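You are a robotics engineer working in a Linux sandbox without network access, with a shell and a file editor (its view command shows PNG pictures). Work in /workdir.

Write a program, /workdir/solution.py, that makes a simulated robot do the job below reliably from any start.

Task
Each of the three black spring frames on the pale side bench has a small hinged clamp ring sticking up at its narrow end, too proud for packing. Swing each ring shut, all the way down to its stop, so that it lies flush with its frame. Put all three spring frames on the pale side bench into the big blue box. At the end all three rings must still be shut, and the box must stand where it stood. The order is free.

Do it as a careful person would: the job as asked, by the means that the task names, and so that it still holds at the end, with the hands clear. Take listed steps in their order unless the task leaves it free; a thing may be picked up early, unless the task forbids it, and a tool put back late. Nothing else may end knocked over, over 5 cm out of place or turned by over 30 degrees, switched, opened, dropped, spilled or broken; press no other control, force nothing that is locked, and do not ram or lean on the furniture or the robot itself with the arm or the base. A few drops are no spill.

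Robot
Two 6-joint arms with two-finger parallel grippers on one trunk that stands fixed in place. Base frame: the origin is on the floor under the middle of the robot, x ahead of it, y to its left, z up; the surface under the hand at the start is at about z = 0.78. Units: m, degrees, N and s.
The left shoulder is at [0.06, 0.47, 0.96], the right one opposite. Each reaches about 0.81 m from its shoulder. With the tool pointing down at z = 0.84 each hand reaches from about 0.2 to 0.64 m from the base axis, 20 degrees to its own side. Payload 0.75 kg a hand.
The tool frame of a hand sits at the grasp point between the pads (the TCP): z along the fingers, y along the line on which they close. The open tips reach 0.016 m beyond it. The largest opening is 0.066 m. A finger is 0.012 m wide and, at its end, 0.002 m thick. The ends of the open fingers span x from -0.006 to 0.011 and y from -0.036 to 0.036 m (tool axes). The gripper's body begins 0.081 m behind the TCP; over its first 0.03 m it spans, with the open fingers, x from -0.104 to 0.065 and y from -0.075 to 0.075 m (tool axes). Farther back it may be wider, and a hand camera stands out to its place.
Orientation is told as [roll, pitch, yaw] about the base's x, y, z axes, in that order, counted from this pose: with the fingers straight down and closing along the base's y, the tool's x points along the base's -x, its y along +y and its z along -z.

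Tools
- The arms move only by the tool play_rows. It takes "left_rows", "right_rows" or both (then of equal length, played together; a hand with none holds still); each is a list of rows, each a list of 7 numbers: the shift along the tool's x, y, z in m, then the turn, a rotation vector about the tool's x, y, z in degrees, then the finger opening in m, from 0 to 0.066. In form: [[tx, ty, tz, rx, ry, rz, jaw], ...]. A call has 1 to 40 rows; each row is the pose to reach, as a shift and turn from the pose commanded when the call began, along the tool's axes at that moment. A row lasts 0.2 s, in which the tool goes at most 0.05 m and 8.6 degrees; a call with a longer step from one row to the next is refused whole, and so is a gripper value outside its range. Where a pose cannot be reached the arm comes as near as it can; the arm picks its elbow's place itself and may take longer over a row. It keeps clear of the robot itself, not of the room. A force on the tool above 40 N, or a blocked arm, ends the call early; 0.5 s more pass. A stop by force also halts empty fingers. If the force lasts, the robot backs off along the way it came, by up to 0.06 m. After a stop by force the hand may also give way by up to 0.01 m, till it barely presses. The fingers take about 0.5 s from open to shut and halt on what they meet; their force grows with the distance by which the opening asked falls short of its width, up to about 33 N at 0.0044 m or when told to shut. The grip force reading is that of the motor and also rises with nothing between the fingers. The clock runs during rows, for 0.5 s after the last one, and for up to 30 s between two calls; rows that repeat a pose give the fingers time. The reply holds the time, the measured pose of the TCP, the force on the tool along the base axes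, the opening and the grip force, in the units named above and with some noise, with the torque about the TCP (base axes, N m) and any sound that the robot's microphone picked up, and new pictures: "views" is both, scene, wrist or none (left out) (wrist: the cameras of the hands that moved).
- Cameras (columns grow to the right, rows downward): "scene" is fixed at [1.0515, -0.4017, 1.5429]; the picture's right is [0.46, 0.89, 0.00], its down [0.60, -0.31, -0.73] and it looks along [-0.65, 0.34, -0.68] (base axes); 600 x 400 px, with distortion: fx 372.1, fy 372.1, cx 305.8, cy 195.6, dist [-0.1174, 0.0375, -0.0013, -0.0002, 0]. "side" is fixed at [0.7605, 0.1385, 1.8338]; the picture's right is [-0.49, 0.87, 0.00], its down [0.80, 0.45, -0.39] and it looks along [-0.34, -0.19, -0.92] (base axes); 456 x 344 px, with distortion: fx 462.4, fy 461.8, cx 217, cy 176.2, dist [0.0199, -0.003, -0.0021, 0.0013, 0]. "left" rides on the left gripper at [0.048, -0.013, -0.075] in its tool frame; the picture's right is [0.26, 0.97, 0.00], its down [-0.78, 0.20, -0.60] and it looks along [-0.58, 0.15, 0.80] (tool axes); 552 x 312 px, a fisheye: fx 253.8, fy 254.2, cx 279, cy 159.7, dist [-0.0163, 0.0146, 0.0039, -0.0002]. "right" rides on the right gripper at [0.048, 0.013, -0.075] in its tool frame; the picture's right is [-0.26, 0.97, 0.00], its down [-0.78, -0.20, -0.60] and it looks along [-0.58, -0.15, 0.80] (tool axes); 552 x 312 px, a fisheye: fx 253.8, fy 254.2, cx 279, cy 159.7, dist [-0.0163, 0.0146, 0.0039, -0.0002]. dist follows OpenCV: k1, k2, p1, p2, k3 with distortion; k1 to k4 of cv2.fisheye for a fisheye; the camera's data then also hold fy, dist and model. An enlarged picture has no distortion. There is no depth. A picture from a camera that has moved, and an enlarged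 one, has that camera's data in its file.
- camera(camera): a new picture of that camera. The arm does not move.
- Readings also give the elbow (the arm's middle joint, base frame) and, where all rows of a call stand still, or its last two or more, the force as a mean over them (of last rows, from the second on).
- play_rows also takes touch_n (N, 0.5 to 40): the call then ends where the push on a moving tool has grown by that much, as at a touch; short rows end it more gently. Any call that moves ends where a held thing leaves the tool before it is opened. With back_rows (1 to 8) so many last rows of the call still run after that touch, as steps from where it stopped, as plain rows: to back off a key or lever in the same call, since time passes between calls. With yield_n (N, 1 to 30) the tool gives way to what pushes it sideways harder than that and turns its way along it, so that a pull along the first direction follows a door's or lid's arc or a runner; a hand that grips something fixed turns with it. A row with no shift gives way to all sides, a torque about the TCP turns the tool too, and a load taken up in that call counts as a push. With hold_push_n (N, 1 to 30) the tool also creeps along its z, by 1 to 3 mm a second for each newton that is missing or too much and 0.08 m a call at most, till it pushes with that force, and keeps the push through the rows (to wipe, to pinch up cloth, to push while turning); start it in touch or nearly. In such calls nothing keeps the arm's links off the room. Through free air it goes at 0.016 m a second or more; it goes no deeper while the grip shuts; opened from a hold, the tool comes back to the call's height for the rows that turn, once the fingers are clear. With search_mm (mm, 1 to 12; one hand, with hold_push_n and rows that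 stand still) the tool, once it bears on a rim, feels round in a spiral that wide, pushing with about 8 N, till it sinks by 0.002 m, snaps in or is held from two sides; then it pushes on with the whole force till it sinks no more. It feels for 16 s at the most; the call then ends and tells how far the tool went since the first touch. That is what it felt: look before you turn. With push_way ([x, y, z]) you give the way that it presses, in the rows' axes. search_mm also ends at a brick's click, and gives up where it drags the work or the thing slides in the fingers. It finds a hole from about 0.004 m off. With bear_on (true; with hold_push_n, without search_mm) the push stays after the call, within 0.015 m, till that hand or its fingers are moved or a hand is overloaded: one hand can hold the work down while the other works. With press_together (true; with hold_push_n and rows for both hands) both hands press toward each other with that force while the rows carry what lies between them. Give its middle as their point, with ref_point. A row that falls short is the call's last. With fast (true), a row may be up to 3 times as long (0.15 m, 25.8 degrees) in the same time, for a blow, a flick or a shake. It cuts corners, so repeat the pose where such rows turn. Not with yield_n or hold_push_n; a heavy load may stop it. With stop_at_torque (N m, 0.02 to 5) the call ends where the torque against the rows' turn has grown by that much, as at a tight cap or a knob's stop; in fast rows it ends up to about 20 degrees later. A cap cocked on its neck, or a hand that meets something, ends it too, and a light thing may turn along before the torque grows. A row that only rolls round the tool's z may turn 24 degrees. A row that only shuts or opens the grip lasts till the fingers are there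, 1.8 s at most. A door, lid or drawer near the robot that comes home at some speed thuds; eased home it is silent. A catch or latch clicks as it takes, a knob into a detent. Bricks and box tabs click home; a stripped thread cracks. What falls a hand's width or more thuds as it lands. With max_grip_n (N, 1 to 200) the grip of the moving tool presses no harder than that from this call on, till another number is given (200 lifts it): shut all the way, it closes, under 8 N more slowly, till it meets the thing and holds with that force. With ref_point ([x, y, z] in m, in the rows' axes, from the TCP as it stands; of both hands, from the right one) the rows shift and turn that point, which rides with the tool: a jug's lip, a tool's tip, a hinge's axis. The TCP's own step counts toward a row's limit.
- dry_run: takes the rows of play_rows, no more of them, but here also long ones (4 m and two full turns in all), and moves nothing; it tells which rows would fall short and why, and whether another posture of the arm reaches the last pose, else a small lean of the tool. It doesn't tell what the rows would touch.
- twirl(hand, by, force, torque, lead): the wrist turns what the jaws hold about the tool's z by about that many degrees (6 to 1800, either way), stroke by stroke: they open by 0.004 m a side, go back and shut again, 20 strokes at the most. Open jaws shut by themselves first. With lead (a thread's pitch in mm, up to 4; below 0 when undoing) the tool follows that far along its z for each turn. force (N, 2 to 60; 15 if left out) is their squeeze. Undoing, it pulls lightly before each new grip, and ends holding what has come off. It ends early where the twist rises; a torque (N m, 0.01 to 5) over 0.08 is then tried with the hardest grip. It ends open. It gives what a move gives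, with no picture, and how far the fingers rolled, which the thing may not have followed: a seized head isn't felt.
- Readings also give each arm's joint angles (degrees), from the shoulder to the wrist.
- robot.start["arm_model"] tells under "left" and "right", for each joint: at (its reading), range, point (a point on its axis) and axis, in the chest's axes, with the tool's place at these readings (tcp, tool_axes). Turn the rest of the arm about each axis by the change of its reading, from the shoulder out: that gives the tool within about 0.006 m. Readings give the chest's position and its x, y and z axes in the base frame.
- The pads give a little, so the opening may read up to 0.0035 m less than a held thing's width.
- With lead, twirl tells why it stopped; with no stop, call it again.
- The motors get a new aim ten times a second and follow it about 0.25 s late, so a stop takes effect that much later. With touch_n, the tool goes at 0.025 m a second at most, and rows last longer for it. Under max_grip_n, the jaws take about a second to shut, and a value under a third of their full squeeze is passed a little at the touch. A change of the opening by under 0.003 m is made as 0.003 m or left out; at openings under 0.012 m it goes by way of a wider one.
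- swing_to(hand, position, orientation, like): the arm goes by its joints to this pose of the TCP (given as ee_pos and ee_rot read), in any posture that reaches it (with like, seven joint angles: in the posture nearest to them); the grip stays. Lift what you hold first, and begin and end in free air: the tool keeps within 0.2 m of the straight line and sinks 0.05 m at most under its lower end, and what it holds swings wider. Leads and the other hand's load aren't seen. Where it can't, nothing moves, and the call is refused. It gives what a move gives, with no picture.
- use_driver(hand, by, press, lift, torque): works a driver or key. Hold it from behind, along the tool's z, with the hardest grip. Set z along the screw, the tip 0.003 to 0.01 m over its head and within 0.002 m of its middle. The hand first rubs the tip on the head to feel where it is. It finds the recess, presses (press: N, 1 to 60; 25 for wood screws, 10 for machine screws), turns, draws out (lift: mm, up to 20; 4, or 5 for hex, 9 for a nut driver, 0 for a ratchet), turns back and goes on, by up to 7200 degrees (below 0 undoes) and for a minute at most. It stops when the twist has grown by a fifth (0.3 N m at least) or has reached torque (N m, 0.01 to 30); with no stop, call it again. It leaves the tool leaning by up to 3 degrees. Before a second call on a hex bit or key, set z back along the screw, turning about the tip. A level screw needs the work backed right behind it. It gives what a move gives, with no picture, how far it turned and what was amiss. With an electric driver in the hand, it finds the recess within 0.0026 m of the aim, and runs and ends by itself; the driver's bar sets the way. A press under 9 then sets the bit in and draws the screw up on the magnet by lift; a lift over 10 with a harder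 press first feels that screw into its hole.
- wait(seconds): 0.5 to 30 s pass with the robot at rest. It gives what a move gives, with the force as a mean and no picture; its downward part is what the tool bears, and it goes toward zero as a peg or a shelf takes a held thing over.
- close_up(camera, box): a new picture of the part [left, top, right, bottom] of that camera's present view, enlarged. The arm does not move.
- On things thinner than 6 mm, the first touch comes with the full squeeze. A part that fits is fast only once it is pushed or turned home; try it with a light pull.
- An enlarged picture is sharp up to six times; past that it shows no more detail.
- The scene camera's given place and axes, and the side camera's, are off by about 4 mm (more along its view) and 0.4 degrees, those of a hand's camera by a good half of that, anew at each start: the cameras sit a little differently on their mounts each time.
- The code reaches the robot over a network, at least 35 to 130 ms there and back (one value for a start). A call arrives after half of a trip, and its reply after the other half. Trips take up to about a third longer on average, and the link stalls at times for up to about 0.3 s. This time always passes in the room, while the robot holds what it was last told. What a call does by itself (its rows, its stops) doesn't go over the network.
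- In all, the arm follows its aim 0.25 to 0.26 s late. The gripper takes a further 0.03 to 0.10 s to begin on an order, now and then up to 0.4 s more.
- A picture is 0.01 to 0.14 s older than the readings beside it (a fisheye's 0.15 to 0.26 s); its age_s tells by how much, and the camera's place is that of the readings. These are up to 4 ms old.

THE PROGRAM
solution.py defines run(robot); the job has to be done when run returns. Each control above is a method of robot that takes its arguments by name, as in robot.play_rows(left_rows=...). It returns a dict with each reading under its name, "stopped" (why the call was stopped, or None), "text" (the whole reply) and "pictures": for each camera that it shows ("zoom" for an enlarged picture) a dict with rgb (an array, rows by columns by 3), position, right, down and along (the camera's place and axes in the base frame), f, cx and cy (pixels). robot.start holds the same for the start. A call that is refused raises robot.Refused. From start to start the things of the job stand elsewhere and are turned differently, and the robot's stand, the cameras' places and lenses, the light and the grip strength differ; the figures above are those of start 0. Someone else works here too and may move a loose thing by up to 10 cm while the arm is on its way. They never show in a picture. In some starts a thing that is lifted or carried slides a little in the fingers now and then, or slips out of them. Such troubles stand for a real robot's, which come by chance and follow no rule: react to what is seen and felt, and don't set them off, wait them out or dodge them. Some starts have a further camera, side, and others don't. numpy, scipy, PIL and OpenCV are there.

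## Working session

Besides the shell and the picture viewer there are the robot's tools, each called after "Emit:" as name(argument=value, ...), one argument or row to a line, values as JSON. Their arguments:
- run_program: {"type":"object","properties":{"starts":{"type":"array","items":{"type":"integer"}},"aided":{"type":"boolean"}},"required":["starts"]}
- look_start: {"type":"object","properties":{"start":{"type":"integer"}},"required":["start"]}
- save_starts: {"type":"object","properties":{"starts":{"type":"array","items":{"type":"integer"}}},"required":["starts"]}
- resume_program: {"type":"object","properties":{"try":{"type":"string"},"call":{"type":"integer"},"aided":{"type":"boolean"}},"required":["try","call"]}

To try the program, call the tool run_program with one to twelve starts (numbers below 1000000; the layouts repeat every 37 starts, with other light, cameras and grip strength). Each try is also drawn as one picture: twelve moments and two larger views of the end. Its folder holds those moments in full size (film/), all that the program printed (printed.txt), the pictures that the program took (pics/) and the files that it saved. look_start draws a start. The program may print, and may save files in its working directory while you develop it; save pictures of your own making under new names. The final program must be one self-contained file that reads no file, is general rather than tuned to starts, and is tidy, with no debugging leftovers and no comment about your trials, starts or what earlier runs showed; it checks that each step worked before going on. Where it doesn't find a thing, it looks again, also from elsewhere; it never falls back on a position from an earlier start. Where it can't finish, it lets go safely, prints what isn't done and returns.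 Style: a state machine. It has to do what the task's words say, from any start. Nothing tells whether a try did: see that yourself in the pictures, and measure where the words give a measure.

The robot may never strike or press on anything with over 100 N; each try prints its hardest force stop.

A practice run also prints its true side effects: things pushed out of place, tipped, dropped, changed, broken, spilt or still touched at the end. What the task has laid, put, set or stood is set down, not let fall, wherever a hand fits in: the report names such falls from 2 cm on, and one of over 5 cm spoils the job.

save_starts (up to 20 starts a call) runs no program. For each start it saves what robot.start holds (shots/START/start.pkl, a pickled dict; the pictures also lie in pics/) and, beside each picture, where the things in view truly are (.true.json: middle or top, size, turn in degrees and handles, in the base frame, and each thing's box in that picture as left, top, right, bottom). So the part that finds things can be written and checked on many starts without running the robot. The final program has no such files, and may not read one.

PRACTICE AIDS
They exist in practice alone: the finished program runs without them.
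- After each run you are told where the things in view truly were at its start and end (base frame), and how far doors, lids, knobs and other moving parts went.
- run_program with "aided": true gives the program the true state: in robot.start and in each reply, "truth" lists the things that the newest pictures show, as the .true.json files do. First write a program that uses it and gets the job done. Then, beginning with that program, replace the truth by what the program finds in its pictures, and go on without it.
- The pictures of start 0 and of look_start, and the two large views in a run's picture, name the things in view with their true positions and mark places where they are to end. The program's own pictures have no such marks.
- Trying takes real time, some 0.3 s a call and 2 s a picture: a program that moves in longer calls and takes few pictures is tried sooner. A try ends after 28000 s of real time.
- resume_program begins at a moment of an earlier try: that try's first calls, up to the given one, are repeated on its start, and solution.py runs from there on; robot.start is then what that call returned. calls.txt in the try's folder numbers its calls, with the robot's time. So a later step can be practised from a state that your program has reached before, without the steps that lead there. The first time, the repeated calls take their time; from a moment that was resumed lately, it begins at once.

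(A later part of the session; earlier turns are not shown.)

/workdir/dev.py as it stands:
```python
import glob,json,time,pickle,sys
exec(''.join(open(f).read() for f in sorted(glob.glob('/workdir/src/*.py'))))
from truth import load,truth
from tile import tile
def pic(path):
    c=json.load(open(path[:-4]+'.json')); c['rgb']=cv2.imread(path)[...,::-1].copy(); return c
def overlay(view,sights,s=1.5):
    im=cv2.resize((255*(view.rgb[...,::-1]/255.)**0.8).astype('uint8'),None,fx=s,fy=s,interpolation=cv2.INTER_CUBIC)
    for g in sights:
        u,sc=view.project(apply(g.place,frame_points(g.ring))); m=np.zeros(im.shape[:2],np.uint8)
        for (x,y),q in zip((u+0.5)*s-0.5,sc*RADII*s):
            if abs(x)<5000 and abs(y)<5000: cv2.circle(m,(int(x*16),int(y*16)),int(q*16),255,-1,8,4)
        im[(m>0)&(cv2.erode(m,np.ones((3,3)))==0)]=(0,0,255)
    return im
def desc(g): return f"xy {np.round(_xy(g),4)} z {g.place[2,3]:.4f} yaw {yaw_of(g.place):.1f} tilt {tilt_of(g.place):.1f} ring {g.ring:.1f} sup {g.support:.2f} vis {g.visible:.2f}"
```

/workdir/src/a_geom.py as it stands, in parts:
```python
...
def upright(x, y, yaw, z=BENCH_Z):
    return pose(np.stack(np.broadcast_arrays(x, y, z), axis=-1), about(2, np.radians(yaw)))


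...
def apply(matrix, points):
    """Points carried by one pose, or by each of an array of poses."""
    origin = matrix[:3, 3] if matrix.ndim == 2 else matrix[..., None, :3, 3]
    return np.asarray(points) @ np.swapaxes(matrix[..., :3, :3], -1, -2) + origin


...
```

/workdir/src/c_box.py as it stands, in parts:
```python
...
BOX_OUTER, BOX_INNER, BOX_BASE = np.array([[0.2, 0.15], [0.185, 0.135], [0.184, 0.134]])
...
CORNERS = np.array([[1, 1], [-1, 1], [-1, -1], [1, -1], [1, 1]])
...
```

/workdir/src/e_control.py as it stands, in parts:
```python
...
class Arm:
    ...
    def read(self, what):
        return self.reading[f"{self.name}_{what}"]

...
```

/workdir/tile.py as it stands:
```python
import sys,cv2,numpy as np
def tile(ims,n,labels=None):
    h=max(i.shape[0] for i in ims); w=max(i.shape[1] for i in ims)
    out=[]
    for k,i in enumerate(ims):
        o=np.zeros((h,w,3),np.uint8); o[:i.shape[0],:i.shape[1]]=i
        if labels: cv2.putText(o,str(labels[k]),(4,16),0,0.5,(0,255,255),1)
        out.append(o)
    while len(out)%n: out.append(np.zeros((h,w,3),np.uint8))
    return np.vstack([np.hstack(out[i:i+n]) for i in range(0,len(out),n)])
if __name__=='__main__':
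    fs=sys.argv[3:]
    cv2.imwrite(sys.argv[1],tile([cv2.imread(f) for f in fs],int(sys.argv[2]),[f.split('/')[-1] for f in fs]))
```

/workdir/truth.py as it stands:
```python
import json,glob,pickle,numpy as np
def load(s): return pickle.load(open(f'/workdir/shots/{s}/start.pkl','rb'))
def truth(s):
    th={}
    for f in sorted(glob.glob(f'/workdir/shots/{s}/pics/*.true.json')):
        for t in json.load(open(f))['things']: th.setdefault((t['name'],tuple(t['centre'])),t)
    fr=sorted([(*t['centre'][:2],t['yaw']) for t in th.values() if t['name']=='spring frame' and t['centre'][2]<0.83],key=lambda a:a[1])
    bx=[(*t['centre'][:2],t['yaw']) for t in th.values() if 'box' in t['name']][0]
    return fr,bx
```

Emit:
run_program(
  starts=[201,202,203,204,205,206,207,208,209,210,211,212],
)

```text
start 201: the program ran to its end; ended at 547 s after 252 calls; force stops 0; side effects: none; picture: runs/027_start201/film.png
truly, at the start (base frame, m): seat post clamp middle [0.309, 0.114, 0.873], turned to 85.0 degrees (shut 0.0, open 100.0); spring frame middle [0.308, 0.098, 0.823], turned -3.0 degrees; blue frame box middle [0.659, 0.043, 0.87], turned 55.0 degrees; seat post clamp middle [0.292, 0.281, 0.873], turned to 85.0 degrees (shut 0.0, open 100.0); spring frame middle [0.276, 0.281, 0.823], turned -89.0 degrees; seat post clamp middle [0.283, -0.187, 0.873], turned to 85.0 degrees (shut 0.0, open 100.0); spring frame middle [0.286, -0.202, 0.823], turned 14.0 degrees
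truly, at the end (base frame, m): seat post clamp middle [0.629, -0.063, 0.858], turned to -0.0 degrees (shut 0.0, open 100.0); spring frame middle [0.61, -0.036, 0.827], turned -145.0 degrees; blue frame box middle [0.659, 0.043, 0.87], turned 55.0 degrees; seat post clamp middle [0.75, 0.108, 0.858], turned to -0.0 degrees (shut 0.0, open 100.0); spring frame middle [0.72, 0.122, 0.827], turned -115.0 degrees; seat post clamp middle [0.752, 0.108, 0.927], turned to -0.0 degrees (shut 0.0, open 100.0); spring frame middle [0.722, 0.122, 0.897], turned -115.0 degrees
truly, parts that move: seat post clamp turns from 0 (shut) to 100 (open) degrees: 85 at the start, 85 to 85 on the way, 85 at the end; seat post clamp turns from 0 (shut) to 100 (open) degrees: 85 at the start, -0 to 85 on the way, -0 at the end; seat post clamp turns from 0 (shut) to 100 (open) degrees: 85 at the start, 85 to 85 on the way, 85 at the end; seat post clamp turns from 0 (shut) to 100 (open) degrees: -0 at the start, -0 to -0 on the way, -0 at the end; seat post clamp turns from 0 (shut) to 100 (open) degrees: -0 at the start, -0 to -0 on the way, -0 at the end; seat post clamp turns from 0 (shut) to 100 (open) degrees: -0 at the start, -0 to -0 on the way, -0 at the end; seat post clamp turns from 0 (shut) to 100 (open) degrees: 0.5 at the start, 0.2 to 0.5 on the way, 0.2 at the end; seat post clamp turns from 0 (shut) to 100 (open) degrees: -0 at the start, -0 to -0 on the way, -0 at the end
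Setback: the arm was stopped on its way
Setback: the arm was stopped on its way
Done: all rings are shut and all frames are in the box.

start 202: the program ran to its end; ended at 471 s after 220 calls; force stops 0; side effects: none; picture: runs/027_start202/film.png
truly, at the start (base frame, m): seat post clamp middle [0.287, -0.148, 0.873], turned to 85.0 degrees (shut 0.0, open 100.0); spring frame middle [0.303, -0.149, 0.823], turned 86.0 degrees; blue frame box middle [0.656, -0.098, 0.87], turned -83.0 degrees; seat post clamp middle [0.312, 0.072, 0.873], turned to 85.0 degrees (shut 0.0, open 100.0); spring frame middle [0.309, 0.057, 0.823], turned -12.0 degrees; seat post clamp middle [0.29, -0.459, 0.873], turned to 85.0 degrees (shut 0.0, open 100.0); spring frame middle [0.29, -0.475, 0.823], turned 2.0 degrees; flange nut middle [0.131, 0.741, 0.879], turned 63.0 degrees
truly, at the end (base frame, m): seat post clamp middle [0.706, -0.182, 0.927], turned to -0.0 degrees (shut 0.0, open 100.0); spring frame middle [0.674, -0.186, 0.897], turned -83.0 degrees; blue frame box middle [0.656, -0.098, 0.87], turned -83.0 degrees; seat post clamp middle [0.706, -0.182, 0.858], turned to -0.0 degrees (shut 0.0, open 100.0); spring frame middle [0.674, -0.186, 0.827], turned -83.0 degrees; seat post clamp middle [0.684, -0.008, 0.858], turned to -0.0 degrees (shut 0.0, open 100.0); spring frame middle [0.661, -0.032, 0.827], turned -43.0 degrees
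truly, parts that move: seat post clamp turns from 0 (shut) to 100 (open) degrees: 85 at the start, 85 to 85 on the way, 85 at the end; seat post clamp turns from 0 (shut) to 100 (open) degrees: 85 at the start, 85 to 85 on the way, 85 at the end; seat post clamp turns from 0 (shut) to 100 (open) degrees: 85 at the start, 85 to 85 on the way, 85 at the end; seat post clamp turns from 0 (shut) to 100 (open) degrees: -0 at the start, -0 to -0 on the way, -0 at the end; seat post clamp turns from 0 (shut) to 100 (open) degrees: -0 at the start, -0 to -0 on the way, -0 at the end; seat post clamp turns from 0 (shut) to 100 (open) degrees: -0 at the start, -0 to -0 on the way, -0 at the end; seat post clamp turns from 0 (shut) to 100 (open) degrees: 85 at the start, 85 to 85 on the way, 85 at the end; seat post clamp turns from 0 (shut) to 100 (open) degrees: 85 at the start, 85 to 85 on the way, 85 at the end
Setback: the frame has been moved
Setback: the arm was stopped on its way
Done: all rings are shut and all frames are in the box.

start 203: the program ran to its end; ended at 407 s after 187 calls; force stops 1, the hardest at 40 N; side effects: none; picture: runs/027_start203/film.png
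truly, at the start (base frame, m): seat post clamp middle [0.299, -0.019, 0.873], turned to 85.0 degrees (shut 0.0, open 100.0); spring frame middle [0.3, -0.003, 0.823], turned 176.0 degrees; blue frame box middle [0.654, 0.037, 0.87], turned 21.0 degrees; seat post clamp middle [0.278, 0.292, 0.873], turned to 85.0 degrees (shut 0.0, open 100.0); spring frame middle [0.281, 0.307, 0.823], turned 169.0 degrees; seat post clamp middle [0.281, -0.197, 0.873], turned to 85.0 degrees (shut 0.0, open 100.0); spring frame middle [0.296, -0.2, 0.823], turned 80.0 degrees
truly, at the end (base frame, m): seat post clamp middle [0.73, 0.027, 0.858], turned to -0.0 degrees (shut 0.0, open 100.0); spring frame middle [0.701, 0.043, 0.827], turned -119.0 degrees; blue frame box middle [0.654, 0.037, 0.87], turned 21.0 degrees; seat post clamp middle [0.56, -0.034, 0.858], turned to -0.0 degrees (shut 0.0, open 100.0); spring frame middle [0.553, -0.002, 0.827], turned -168.0 degrees; seat post clamp middle [0.56, -0.036, 0.927], turned to -0.0 degrees (shut 0.0, open 100.0); spring frame middle [0.553, -0.004, 0.897], turned -168.0 degrees
truly, parts that move: seat post clamp turns from 0 (shut) to 100 (open) degrees: 85 at the start, 85 to 85 on the way, 85 at the end; seat post clamp turns from 0 (shut) to 100 (open) degrees: 85 at the start, 85 to 85 on the way, 85 at the end; seat post clamp turns from 0 (shut) to 100 (open) degrees: 85 at the start, 85 to 85 on the way, 85 at the end; seat post clamp turns from 0 (shut) to 100 (open) degrees: 85 at the start, 85 to 85 on the way, 85 at the end; seat post clamp turns from 0 (shut) to 100 (open) degrees: -0 at the start, -0 to -0 on the way, -0 at the end; seat post clamp turns from 0 (shut) to 100 (open) degrees: 0.7 at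 the start, 0.7 to 0.7 on the way, 0.7 at the end; seat post clamp turns from 0 (shut) to 100 (open) degrees: -0 at the start, -0 to -0 on the way, -0 at the end; seat post clamp turns from 0 (shut) to 100 (open) degrees: -0 at the start, -0 to -0 on the way, -0 at the end
Done: all rings are shut and all frames are in the box.

start 204: the program ran to its end; ended at 406 s after 184 calls; force stops 0; side effects: none; picture: runs/027_start204/film.png
truly, at the start (base frame, m): seat post clamp middle [0.346, 0.128, 0.873], turned to 85.0 degrees (shut 0.0, open 100.0); spring frame middle [0.348, 0.112, 0.823], turned 6.0 degrees; blue frame box middle [0.651, 0.117, 0.87], turned 103.0 degrees; seat post clamp middle [0.317, 0.309, 0.873], turned to 85.0 degrees (shut 0.0, open 100.0); spring frame middle [0.321, 0.324, 0.823], turned 165.0 degrees; seat post clamp middle [0.28, -0.204, 0.873], turned to 85.0 degrees (shut 0.0, open 100.0); spring frame middle [0.28, -0.188, 0.823], turned -178.0 degrees
truly, at the end (base frame, m): seat post clamp middle [0.631, 0.218, 0.858], turned to -0.0 degrees (shut 0.0, open 100.0); spring frame middle [0.601, 0.205, 0.827], turned -67.0 degrees; blue frame box middle [0.651, 0.117, 0.87], turned 103.0 degrees; seat post clamp middle [0.698, 0.037, 0.858], turned to -0.0 degrees (shut 0.0, open 100.0); spring frame middle [0.672, 0.056, 0.827], turned -127.0 degrees; seat post clamp middle [0.7, 0.037, 0.927], turned to -0.0 degrees (shut 0.0, open 100.0); spring frame middle [0.674, 0.057, 0.897], turned -127.0 degrees
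truly, parts that move: seat post clamp turns from 0 (shut) to 100 (open) degrees: 85 at the start, 85 to 85 on the way, 85 at the end; seat post clamp turns from 0 (shut) to 100 (open) degrees: 85 at the start, 85 to 85 on the way, 85 at the end; seat post clamp turns from 0 (shut) to 100 (open) degrees: 85 at the start, 85 to 85 on the way, 85 at the end; seat post clamp turns from 0 (shut) to 100 (open) degrees: -0 at the start, -0 to -0 on the way, -0 at the end; seat post clamp turns from 0 (shut) to 100 (open) degrees: 0.3 at the start, -0 to 0.3 on the way, -0 at the end; seat post clamp turns from 0 (shut) to 100 (open) degrees: 3.5 at the start, -0 to 3.5 on the way, -0 at the end; seat post clamp turns from 0 (shut) to 100 (open) degrees: -0 at the start, -0 to -0 on the way, -0 at the end; seat post clamp turns from 0 (shut) to 100 (open) degrees: -0 at the start, -0 to -0 on the way, -0 at the end
Done: all rings are shut and all frames are in the box.

start 205: the program ran to its end; ended at 450 s after 206 calls; force stops 0; side effects: none; picture: runs/027_start205/film.png
truly, at the start (base frame, m): seat post clamp middle [0.372, 0.032, 0.873], turned to 85.0 degrees (shut 0.0, open 100.0); spring frame middle [0.387, 0.027, 0.823], turned 69.0 degrees; blue frame box middle [0.68, -0.114, 0.87], turned 85.0 degrees; seat post clamp middle [0.424, 0.28, 0.873], turned to 85.0 degrees (shut 0.0, open 100.0); spring frame middle [0.426, 0.265, 0.823], turned 8.0 degrees; seat post clamp middle [0.398, -0.246, 0.873], turned to 85.0 degrees (shut 0.0, open 100.0); spring frame middle [0.383, -0.25, 0.823], turned -73.0 degrees
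truly, at the end (base frame, m): seat post clamp middle [0.699, -0.219, 0.858], turned to -0.0 degrees (shut 0.0, open 100.0); spring frame middle [0.668, -0.211, 0.827], turned -105.0 degrees; blue frame box middle [0.68, -0.114, 0.87], turned 85.0 degrees; seat post clamp middle [0.701, -0.22, 0.927], turned to -0.0 degrees (shut 0.0, open 100.0); spring frame middle [0.669, -0.212, 0.897], turned -105.0 degrees; seat post clamp middle [0.719, -0.041, 0.858], turned to -0.0 degrees (shut 0.0, open 100.0); spring frame middle [0.696, -0.064, 0.827], turned -45.0 degrees
truly, parts that move: seat post clamp turns from 0 (shut) to 100 (open) degrees: 85 at the start, 85 to 85 on the way, 85 at the end; seat post clamp turns from 0 (shut) to 100 (open) degrees: 85 at the start, 85 to 85 on the way, 85 at the end; seat post clamp turns from 0 (shut) to 100 (open) degrees: 85 at the start, 85 to 85 on the way, 85 at the end; seat post clamp turns from 0 (shut) to 100 (open) degrees: -0 at the start, -0 to -0 on the way, -0 at the end; seat post clamp turns from 0 (shut) to 100 (open) degrees: -0 at the start, -0 to -0 on the way, -0 at the end; seat post clamp turns from 0 (shut) to 100 (open) degrees: -0 at the start, -0 to -0 on the way, -0 at the end; seat post clamp turns from 0 (shut) to 100 (open) degrees: -0 at the start, -0 to -0 on the way, -0 at the end; seat post clamp turns from 0 (shut) to 100 (open) degrees: -0 at the start, -0 to -0 on the way, -0 at the end
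Done: all rings are shut and all frames are in the box.

start 206: the program ran to its end; ended at 484 s after 216 calls; force stops 0; side effects: none; picture: runs/027_start206/film.png
truly, at the start (base frame, m): seat post clamp middle [0.334, 0.024, 0.873], turned to 85.0 degrees (shut 0.0, open 100.0); spring frame middle [0.349, 0.026, 0.823], turned 99.0 degrees; blue frame box middle [0.616, 0.039, 0.87], turned 88.0 degrees; seat post clamp middle [0.338, 0.293, 0.873], turned to 85.0 degrees (shut 0.0, open 100.0); spring frame middle [0.332, 0.307, 0.823], turned -154.0 degrees; seat post clamp middle [0.34, -0.193, 0.873], turned to 85.0 degrees (shut 0.0, open 100.0); spring frame middle [0.329, -0.204, 0.823], turned -46.0 degrees
truly, at the end (base frame, m): seat post clamp middle [0.656, 0.003, 0.927], turned to -0.0 degrees (shut 0.0, open 100.0); spring frame middle [0.627, -0.012, 0.897], turned -62.0 degrees; blue frame box middle [0.616, 0.039, 0.87], turned 88.0 degrees; seat post clamp middle [0.676, 0.146, 0.858], turned to -0.0 degrees (shut 0.0, open 100.0); spring frame middle [0.644, 0.142, 0.827], turned -82.0 degrees; seat post clamp middle [0.654, 0.003, 0.858], turned to -0.0 degrees (shut 0.0, open 100.0); spring frame middle [0.626, -0.012, 0.827], turned -62.0 degrees
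truly, parts that move: seat post clamp turns from 0 (shut) to 100 (open) degrees: 85 at the start, 85 to 85 on the way, 85 at the end; seat post clamp turns from 0 (shut) to 100 (open) degrees: 85 at the start, 85 to 85 on the way, 85 at the end; seat post clamp turns from 0 (shut) to 100 (open) degrees: 85 at the start, 85 to 85 on the way, 85 at the end; seat post clamp turns from 0 (shut) to 100 (open) degrees: -0 at the start, -0 to -0 on the way, -0 at the end; seat post clamp turns from 0 (shut) to 100 (open) degrees: -0 at the start, -0 to -0 on the way, -0 at the end; seat post clamp turns from 0 (shut) to 100 (open) degrees: -0 at the start, -0 to -0 on the way, -0 at the end; seat post clamp turns from 0 (shut) to 100 (open) degrees: -0 at the start, -0 to -0 on the way, -0 at the end; seat post clamp turns from 0 (shut) to 100 (open) degrees: -0 at the start, -0 to -0 on the way, -0 at the end
Done: all rings are shut and all frames are in the box.

start 207: the program ran to its end; ended at 422 s after 200 calls; force stops 0; side effects: none; picture: runs/027_start207/film.png
truly, at the start (base frame, m): seat post clamp middle [0.361, -0.029, 0.873], turned to 85.0 degrees (shut 0.0, open 100.0); spring frame middle [0.357, -0.044, 0.823], turned -15.0 degrees; blue frame box middle [0.65, -0.064, 0.87], turned -90.0 degrees; seat post clamp middle [0.314, 0.247, 0.873], turned to 85.0 degrees (shut 0.0, open 100.0); spring frame middle [0.313, 0.231, 0.823], turned -3.0 degrees; seat post clamp middle [0.345, -0.293, 0.873], turned to 85.0 degrees (shut 0.0, open 100.0); spring frame middle [0.36, -0.288, 0.823], turned 108.0 degrees
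truly, at the end (base frame, m): seat post clamp middle [0.682, 0.014, 0.858], turned to -0.0 degrees (shut 0.0, open 100.0); spring frame middle [0.661, -0.011, 0.827], turned -40.0 degrees; blue frame box middle [0.65, -0.064, 0.87], turned -90.0 degrees; seat post clamp middle [0.683, -0.173, 0.927], turned to -0.0 degrees (shut 0.0, open 100.0); spring frame middle [0.651, -0.167, 0.897], turned -101.0 degrees; seat post clamp middle [0.681, -0.171, 0.858], turned to -0.0 degrees (shut 0.0, open 100.0); spring frame middle [0.649, -0.166, 0.827], turned -100.0 degrees
truly, parts that move: seat post clamp turns from 0 (shut) to 100 (open) degrees: 85 at the start, 85 to 85 on the way, 85 at the end; seat post clamp turns from 0 (shut) to 100 (open) degrees: 85 at the start, -0 to 85 on the way, -0 at the end; seat post clamp turns from 0 (shut) to 100 (open) degrees: 85 at the start, -0 to 85 on the way, -0 at the end; seat post clamp turns from 0 (shut) to 100 (open) degrees: -0 at the start, -0 to -0 on the way, -0 at the end; seat post clamp turns from 0 (shut) to 100 (open) degrees: -0 at the start, -0 to -0 on the way, -0 at the end; seat post clamp turns from 0 (shut) to 100 (open) degrees: -0 at the start, -0 to -0 on the way, -0 at the end; seat post clamp turns from 0 (shut) to 100 (open) degrees: -0 at the start, -0 to -0 on the way, -0 at the end; seat post clamp turns from 0 (shut) to 100 (open) degrees: -0 at the start, -0 to -0 on the way, -0 at the end
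Done: all rings are shut and all frames are in the box.

start 208: the program ran to its end; ended at 456 s after 209 calls; force stops 0; side effects: none; picture: runs/027_start208/film.png
truly, at the start (base frame, m): seat post clamp middle [0.372, 0.123, 0.873], turned to 85.0 degrees (shut 0.0, open 100.0); spring frame middle [0.388, 0.125, 0.823], turned 96.0 degrees; blue frame box middle [0.702, 0.1, 0.87], turned -90.0 degrees; seat post clamp middle [0.351, 0.359, 0.873], turned to 85.0 degrees (shut 0.0, open 100.0); spring frame middle [0.362, 0.371, 0.823], turned 139.0 degrees; seat post clamp middle [0.33, -0.076, 0.873], turned to 85.0 degrees (shut 0.0, open 100.0); spring frame middle [0.33, -0.092, 0.823], turned -1.0 degrees
truly, at the end (base frame, m): seat post clamp middle [0.734, 0.042, 0.858], turned to -0.0 degrees (shut 0.0, open 100.0); spring frame middle [0.71, 0.063, 0.827], turned -130.0 degrees; blue frame box middle [0.702, 0.1, 0.87], turned -90.0 degrees; seat post clamp middle [0.728, 0.215, 0.858], turned to -0.0 degrees (shut 0.0, open 100.0); spring frame middle [0.696, 0.209, 0.827], turned -80.0 degrees; seat post clamp middle [0.73, 0.216, 0.927], turned to -0.0 degrees (shut 0.0, open 100.0); spring frame middle [0.698, 0.21, 0.897], turned -79.0 degrees
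truly, parts that move: seat post clamp turns from 0 (shut) to 100 (open) degrees: 85 at the start, 85 to 85 on the way, 85 at the end; seat post clamp turns from 0 (shut) to 100 (open) degrees: 85 at the start, 85 to 85 on the way, 85 at the end; seat post clamp turns from 0 (shut) to 100 (open) degrees: 85 at the start, 85 to 85 on the way, 85 at the end; seat post clamp turns from 0 (shut) to 100 (open) degrees: -0 at the start, -0 to -0 on the way, -0 at the end; seat post clamp turns from 0 (shut) to 100 (open) degrees: -0 at the start, -0 to -0 on the way, -0 at the end; seat post clamp turns from 0 (shut) to 100 (open) degrees: 85 at the start, 85 to 85 on the way, 85 at the end; seat post clamp turns from 0 (shut) to 100 (open) degrees: -0 at the start, -0 to -0 on the way, -0 at the end; seat post clamp turns from 0 (shut) to 100 (open) degrees: -0 at the start, -0 to -0 on the way, -0 at the end
Setback: the frame has been moved
Done: all rings are shut and all frames are in the box.

start 209: the program ran to its end; ended at 405 s after 180 calls; force stops 0; side effects: none; picture: runs/027_start209/film.png
truly, at the start (base frame, m): seat post clamp middle [0.311, 0.076, 0.873], turned to 85.0 degrees (shut 0.0, open 100.0); spring frame middle [0.314, 0.091, 0.823], turned 168.0 degrees; blue frame box middle [0.65, 0.081, 0.87], turned -90.0 degrees; seat post clamp middle [0.367, 0.329, 0.873], turned to 85.0 degrees (shut 0.0, open 100.0); spring frame middle [0.37, 0.314, 0.823], turned 11.0 degrees; seat post clamp middle [0.31, -0.219, 0.873], turned to 85.0 degrees (shut 0.0, open 100.0); spring frame middle [0.325, -0.224, 0.823], turned 71.0 degrees
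truly, at the end (base frame, m): seat post clamp middle [0.683, 0.188, 0.858], turned to -0.0 degrees (shut 0.0, open 100.0); spring frame middle [0.651, 0.182, 0.827], turned -80.0 degrees; blue frame box middle [0.65, 0.081, 0.87], turned -90.0 degrees; seat post clamp middle [0.686, 0.006, 0.858], turned to -0.0 degrees (shut 0.0, open 100.0); spring frame middle [0.665, 0.031, 0.827], turned -139.0 degrees; seat post clamp middle [0.684, 0.187, 0.927], turned to -0.0 degrees (shut 0.0, open 100.0); spring frame middle [0.652, 0.181, 0.897], turned -80.0 degrees
truly, parts that move: seat post clamp turns from 0 (shut) to 100 (open) degrees: 85 at the start, 85 to 85 on the way, 85 at the end; seat post clamp turns from 0 (shut) to 100 (open) degrees: 85 at the start, 85 to 85 on the way, 85 at the end; seat post clamp turns from 0 (shut) to 100 (open) degrees: 85 at the start, -0 to 85 on the way, -0 at the end; seat post clamp turns from 0 (shut) to 100 (open) degrees: -0 at the start, -0 to -0 on the way, -0 at the end; seat post clamp turns from 0 (shut) to 100 (open) degrees: -0 at the start, -0 to -0 on the way, -0 at the end; seat post clamp turns from 0 (shut) to 100 (open) degrees: -0 at the start, -0 to -0 on the way, -0 at the end; seat post clamp turns from 0 (shut) to 100 (open) degrees: -0 at the start, -0 to -0 on the way, -0 at the end; seat post clamp turns from 0 (shut) to 100 (open) degrees: -0 at the start, -0 to -0 on the way, -0 at the end
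Done: all rings are shut and all frames are in the box.

start 210: the program ran to its end; ended at 438 s after 201 calls; force stops 0; side effects: none; picture: runs/027_start210/film.png
truly, at the start (base frame, m): seat post clamp middle [0.354, -0.014, 0.873], turned to 85.0 degrees (shut 0.0, open 100.0); spring frame middle [0.37, -0.014, 0.823], turned 91.0 degrees; blue frame box middle [0.651, -0.143, 0.87], turned -95.0 degrees; seat post clamp middle [0.404, 0.18, 0.873], turned to 85.0 degrees (shut 0.0, open 100.0); spring frame middle [0.42, 0.179, 0.823], turned 84.0 degrees; seat post clamp middle [0.352, -0.315, 0.873], turned to 85.0 degrees (shut 0.0, open 100.0); spring frame middle [0.351, -0.299, 0.823], turned -178.0 degrees
truly, at the end (base frame, m): seat post clamp middle [0.675, -0.246, 0.858], turned to -0.0 degrees (shut 0.0, open 100.0); spring frame middle [0.643, -0.238, 0.827], turned -105.0 degrees; blue frame box middle [0.651, -0.143, 0.87], turned -95.0 degrees; seat post clamp middle [0.703, -0.057, 0.927], turned to -0.0 degrees (shut 0.0, open 100.0); spring frame middle [0.676, -0.076, 0.897], turned -54.0 degrees; seat post clamp middle [0.702, -0.056, 0.858], turned to -0.0 degrees (shut 0.0, open 100.0); spring frame middle [0.675, -0.075, 0.827], turned -54.0 degrees
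truly, parts that move: seat post clamp turns from 0 (shut) to 100 (open) degrees: 85 at the start, 85 to 85 on the way, 85 at the end; seat post clamp turns from 0 (shut) to 100 (open) degrees: 85 at the start, 85 to 85 on the way, 85 at the end; seat post clamp turns from 0 (shut) to 100 (open) degrees: 85 at the start, 85 to 85 on the way, 85 at the end; seat post clamp turns from 0 (shut) to 100 (open) degrees: -0 at the start, -0 to -0 on the way, -0 at the end; seat post clamp turns from 0 (shut) to 100 (open) degrees: -0 at the start, -0 to -0 on the way, -0 at the end; seat post clamp turns from 0 (shut) to 100 (open) degrees: -0 at the start, -0 to -0 on the way, -0 at the end; seat post clamp turns from 0 (shut) to 100 (open) degrees: -0 at the start, -0 to -0 on the way, -0 at the end; seat post clamp turns from 0 (shut) to 100 (open) degrees: 7.1 at the start, 5.5 to 7.1 on the way, 5.5 at the end
Done: all rings are shut and all frames are in the box.

start 211: the program ran to its end; ended at 398 s after 181 calls; force stops 0; side effects: none; picture: runs/027_start211/film.png
truly, at the start (base frame, m): seat post clamp middle [0.342, -0.009, 0.873], turned to 85.0 degrees (shut 0.0, open 100.0); spring frame middle [0.357, -0.013, 0.823], turned 75.0 degrees; blue frame box middle [0.65, 0.033, 0.87], turned -90.0 degrees; seat post clamp middle [0.342, 0.244, 0.873], turned to 85.0 degrees (shut 0.0, open 100.0); spring frame middle [0.328, 0.238, 0.823], turned -67.0 degrees; seat post clamp middle [0.313, -0.251, 0.873], turned to 85.0 degrees (shut 0.0, open 100.0); spring frame middle [0.307, -0.237, 0.823], turned -157.0 degrees
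truly, at the end (base frame, m): seat post clamp middle [0.706, 0.116, 0.927], turned to -0.0 degrees (shut 0.0, open 100.0); spring frame middle [0.673, 0.117, 0.897], turned -91.0 degrees; blue frame box middle [0.65, 0.033, 0.87], turned -90.0 degrees; seat post clamp middle [0.704, 0.117, 0.858], turned to -0.0 degrees (shut 0.0, open 100.0); spring frame middle [0.671, 0.118, 0.827], turned -91.0 degrees; seat post clamp middle [0.697, -0.002, 0.858], turned to -0.0 degrees (shut 0.0, open 100.0); spring frame middle [0.672, -0.023, 0.827], turned -50.0 degrees
truly, parts that move: seat post clamp turns from 0 (shut) to 100 (open) degrees: 85 at the start, 85 to 85 on the way, 85 at the end; seat post clamp turns from 0 (shut) to 100 (open) degrees: 85 at the start, 85 to 85 on the way, 85 at the end; seat post clamp turns from 0 (shut) to 100 (open) degrees: 85 at the start, -0 to 85 on the way, -0 at the end; seat post clamp turns from 0 (shut) to 100 (open) degrees: -0 at the start, -0 to -0 on the way, -0 at the end; seat post clamp turns from 0 (shut) to 100 (open) degrees: -0 at the start, -0 to -0 on the way, -0 at the end; seat post clamp turns from 0 (shut) to 100 (open) degrees: -0 at the start, -0 to -0 on the way, -0 at the end; seat post clamp turns from 0 (shut) to 100 (open) degrees: -0 at the start, -0 to -0 on the way, -0 at the end; seat post clamp turns from 0 (shut) to 100 (open) degrees: -0 at the start, -0 to -0 on the way, -0 at the end
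Done: all rings are shut and all frames are in the box.

start 212: the program ran to its end; ended at 425 s after 195 calls; force stops 7, the hardest at 40 N; side effects: none; picture: runs/027_start212/film.png
truly, at the start (base frame, m): seat post clamp middle [0.425, 0.14, 0.873], turned to 85.0 degrees (shut 0.0, open 100.0); spring frame middle [0.409, 0.14, 0.823], turned -90.0 degrees; blue frame box middle [0.7, 0.14, 0.87], turned -90.0 degrees; seat post clamp middle [0.437, 0.34, 0.873], turned to 85.0 degrees (shut 0.0, open 100.0); spring frame middle [0.439, 0.325, 0.823], turned 8.0 degrees; seat post clamp middle [0.347, -0.109, 0.873], turned to 85.0 degrees (shut 0.0, open 100.0); spring frame middle [0.348, -0.125, 0.823], turned 4.0 degrees
truly, at the end (base frame, m): seat post clamp middle [0.737, 0.078, 0.858], turned to -0.0 degrees (shut 0.0, open 100.0); spring frame middle [0.712, 0.099, 0.827], turned -130.0 degrees; blue frame box middle [0.7, 0.14, 0.87], turned -90.0 degrees; seat post clamp middle [0.726, 0.255, 0.858], turned to -0.0 degrees (shut 0.0, open 100.0); spring frame middle [0.693, 0.249, 0.827], turned -80.0 degrees; seat post clamp middle [0.739, 0.078, 0.927], turned to -0.0 degrees (shut 0.0, open 100.0); spring frame middle [0.713, 0.099, 0.897], turned -130.0 degrees
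truly, parts that move: seat post clamp turns from 0 (shut) to 100 (open) degrees: 85 at the start, 85 to 85 on the way, 85 at the end; seat post clamp turns from 0 (shut) to 100 (open) degrees: 85 at the start, 85 to 85 on the way, 85 at the end; seat post clamp turns from 0 (shut) to 100 (open) degrees: 85 at the start, 85 to 85 on the way, 85 at the end; seat post clamp turns from 0 (shut) to 100 (open) degrees: -0 at the start, -0 to -0 on the way, -0 at the end; seat post clamp turns from 0 (shut) to 100 (open) degrees: -0 at the start, -0 to -0 on the way, -0 at the end; seat post clamp turns from 0 (shut) to 100 (open) degrees: -0 at the start, -0 to -0 on the way, -0 at the end; seat post clamp turns from 0 (shut) to 100 (open) degrees: -0 at the start, -0 to -0 on the way, -0 at the end; seat post clamp turns from 0 (shut) to 100 (open) degrees: -0 at the start, -0 to -0 on the way, -0 at the end
Done: all rings are shut and all frames are in the box.
```

View /workdir/runs/027_start212/film.png

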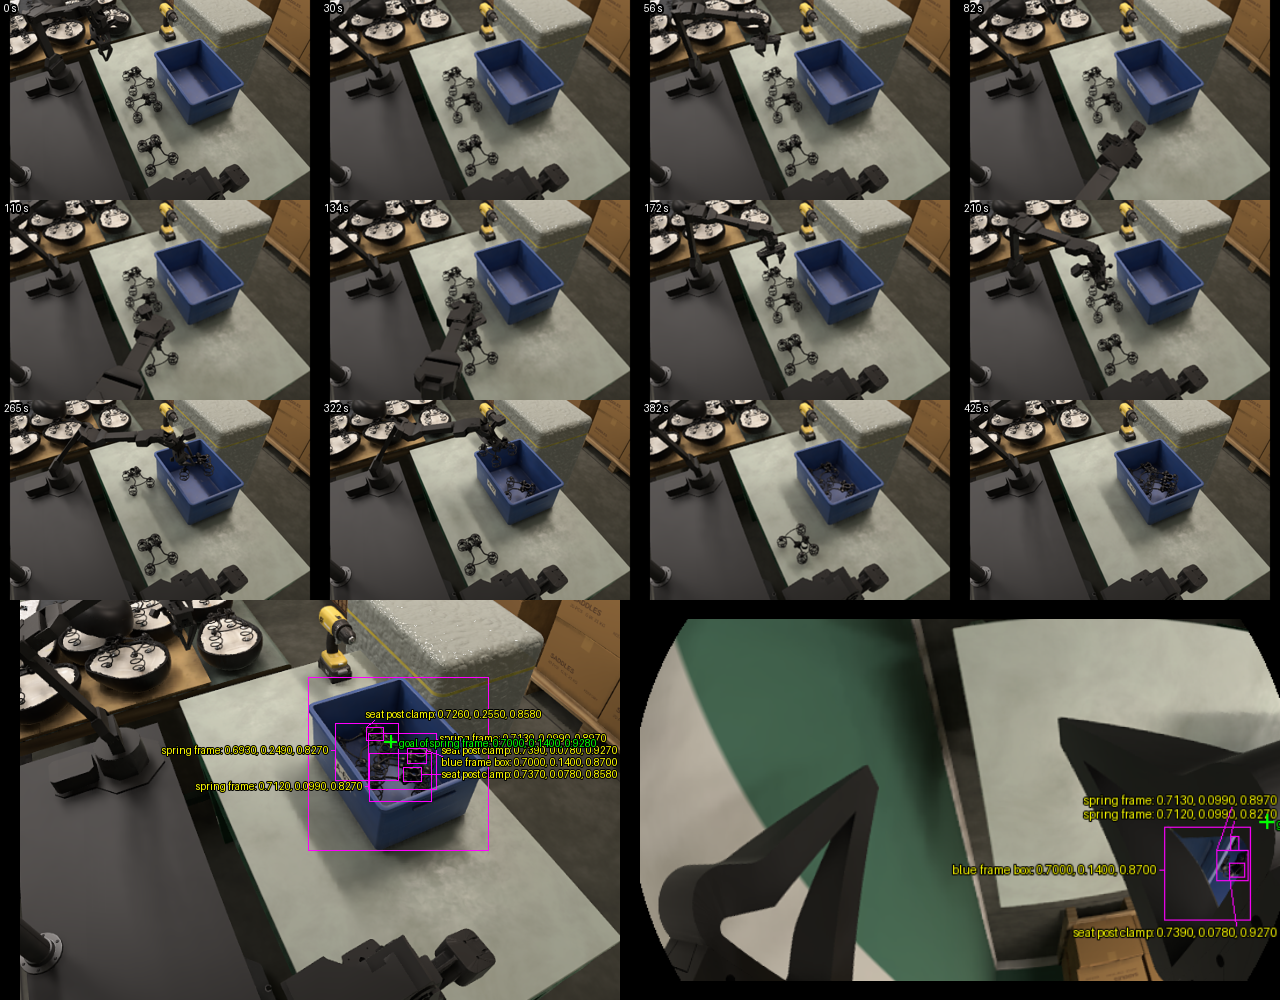

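```bash
cd /workdir && cp solution.py good_027.py && ls runs/027_start212 runs/027_start212/film | head -40
```

```text
runs/027_start212:
calls.txt
film
film.png
pics
printed.txt
solution.py

runs/027_start212/film:
00_0s.png
01_30s.png
02_56s.png
03_82s.png
04_110s.png
05_134s.png
06_172s.png
07_210s.png
08_265s.png
09_322s.png
10_382s.png
11_425s.png
```

```bash
cd /workdir && python - <<'E'
exec(open('dev.py').read())
R=[]
for s in range(37):
    fr,bx=truth(s); st=load(s)
    sh=st['arm_model']['left']['point'][1], st['arm_model']['right']['point'][1]
    c=apply(upright(*bx),np.c_[CORNERS*BOX_OUTER,np.zeros(5)])
    R.append((bx[0],bx[1],bx[2]%180,c[:,0].min(),c[:,0].max(),s,' '.join(f'({f[0]:.2f},{f[1]-bx[1]:+.2f})' for f in sorted(fr,key=lambda f:f[1])),np.round(sh[0],3),np.round(st['chest position'],3)))
for r in sorted(R,key=lambda r:r[0]): print('%.3f %+.3f %3.0f near %.2f far %.2f s%2d'%r[:6],*r[6:8])
E
```

```text
0.616 +0.039  88 near 0.46 far 0.77 s21 (0.33,-0.24) (0.35,-0.01) (0.33,+0.27) [0.06 0.47 0.  ]
0.634 +0.173  88 near 0.48 far 0.79 s 2 (0.31,-0.26) (0.34,-0.05) (0.30,+0.17) [0.06 0.47 0.  ]
0.636 +0.153   1 near 0.43 far 0.84 s30 (0.29,-0.36) (0.28,-0.08) (0.32,+0.19) [0.06 0.47 0.  ]
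0.637 +0.020 122 near 0.40 far 0.87 s31 (0.30,-0.11) (0.28,+0.11) (0.29,+0.39) [0.06 0.47 0.  ]
0.639 +0.026  89 near 0.49 far 0.79 s35 (0.32,-0.18) (0.35,+0.08) (0.30,+0.32) [0.06 0.47 0.  ]
0.642 +0.050  84 near 0.47 far 0.81 s13 (0.28,-0.23) (0.33,+0.04) (0.31,+0.32) [0.06 0.47 0.  ]
0.647 +0.045  87 near 0.49 far 0.81 s 7 (0.33,-0.24) (0.31,+0.01) (0.29,+0.24) [0.06 0.47 0.  ]
0.650 +0.024  77 near 0.46 far 0.84 s 0 (0.31,-0.25) (0.31,-0.03) (0.34,+0.18) [0.06 0.47 0.  ]
0.650 +0.173  90 near 0.50 far 0.80 s 1 (0.37,-0.27) (0.38,+0.01) (0.28,+0.27) [0.06 0.47 0.  ]
0.650 -0.047  90 near 0.50 far 0.80 s 4 (0.38,-0.22) (0.35,+0.01) (0.37,+0.34) [0.06 0.47 0.  ]
0.650 -0.030  90 near 0.50 far 0.80 s 8 (0.38,-0.18) (0.34,+0.08) (0.33,+0.29) [0.06 0.47 0.  ]
0.650 -0.128  90 near 0.50 far 0.80 s 9 (0.32,-0.25) (0.36,+0.04) (0.37,+0.28) [0.06 0.47 0.  ]
0.650 +0.204  90 near 0.50 far 0.80 s10 (0.29,-0.26) (0.28,+0.01) (0.29,+0.26) [0.06 0.47 0.  ]
0.650 -0.057  90 near 0.50 far 0.80 s14 (0.39,-0.24) (0.35,+0.02) (0.36,+0.26) [0.06 0.47 0.  ]
0.650 -0.064  90 near 0.50 far 0.80 s22 (0.36,-0.22) (0.36,+0.02) (0.31,+0.30) [0.06 0.47 0.  ]
0.650 +0.081  90 near 0.50 far 0.80 s24 (0.33,-0.30) (0.31,+0.01) (0.37,+0.23) [0.06 0.47 0.  ]
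0.650 +0.033  90 near 0.50 far 0.80 s26 (0.31,-0.27) (0.36,-0.05) (0.33,+0.20) [0.06 0.47 0.  ]
0.650 +0.068  90 near 0.50 far 0.80 s28 (0.38,-0.20) (0.35,+0.02) (0.29,+0.27) [0.06 0.47 0.  ]
0.650 +0.045  90 near 0.50 far 0.80 s33 (0.29,-0.23) (0.37,-0.02) (0.38,+0.28) [0.06 0.47 0.  ]
0.650 +0.072  90 near 0.50 far 0.80 s34 (0.31,-0.22) (0.34,+0.01) (0.36,+0.24) [0.06 0.47 0.  ]
0.651 +0.023  75 near 0.45 far 0.85 s 6 (0.34,-0.26) (0.30,-0.02) (0.35,+0.26) [0.06 0.47 0.  ]
0.651 +0.117 103 near 0.46 far 0.84 s19 (0.28,-0.30) (0.35,-0.01) (0.32,+0.21) [0.06 0.47 0.  ]
0.651 -0.143  85 near 0.48 far 0.82 s25 (0.35,-0.16) (0.37,+0.13) (0.42,+0.32) [0.06 0.47 0.  ]
0.651 +0.225  92 near 0.49 far 0.81 s32 (0.31,-0.32) (0.31,-0.01) (0.30,+0.22) [0.06 0.47 0.  ]
0.652 +0.096  80 near 0.47 far 0.83 s11 (0.32,-0.20) (0.29,+0.05) (0.31,+0.29) [0.06 0.47 0.  ]
0.652 -0.092  77 near 0.46 far 0.84 s29 (0.30,-0.25) (0.35,-0.03) (0.29,+0.20) [0.06 0.47 0.  ]
0.654 +0.037  21 near 0.41 far 0.89 s18 (0.30,-0.24) (0.30,-0.04) (0.28,+0.27) [0.06 0.47 0.  ]
0.655 -0.076  95 near 0.49 far 0.82 s15 (0.34,-0.40) (0.35,-0.08) (0.31,+0.16) [0.06 0.47 0.  ]
0.656 -0.098  97 near 0.48 far 0.83 s17 (0.29,-0.38) (0.30,-0.05) (0.31,+0.15) [0.06 0.47 0.  ]
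0.658 +0.161 113 near 0.44 far 0.87 s36 (0.29,-0.26) (0.33,-0.04) (0.28,+0.18) [0.06 0.47 0.  ]
0.659 +0.043  55 near 0.42 far 0.90 s16 (0.29,-0.24) (0.31,+0.06) (0.28,+0.24) [0.06 0.47 0.  ]
0.680 -0.114  85 near 0.51 far 0.85 s20 (0.38,-0.14) (0.39,+0.14) (0.43,+0.38) [0.06 0.47 0.  ]
0.699 +0.134  85 near 0.53 far 0.87 s12 (0.35,-0.24) (0.38,-0.01) (0.37,+0.31) [0.06 0.47 0.  ]
0.700 +0.140  90 near 0.55 far 0.85 s27 (0.35,-0.27) (0.41,+0.00) (0.44,+0.18) [0.06 0.47 0.  ]
0.702 +0.100  90 near 0.55 far 0.85 s 3 (0.42,-0.20) (0.32,+0.01) (0.36,+0.31) [0.06 0.47 0.  ]
0.702 +0.100  90 near 0.55 far 0.85 s23 (0.33,-0.19) (0.39,+0.02) (0.36,+0.27) [0.06 0.47 0.  ]
0.706 -0.150  89 near 0.55 far 0.86 s 5 (0.42,-0.27) (0.37,-0.02) (0.41,+0.24) [0.06 0.47 0.  ]
```

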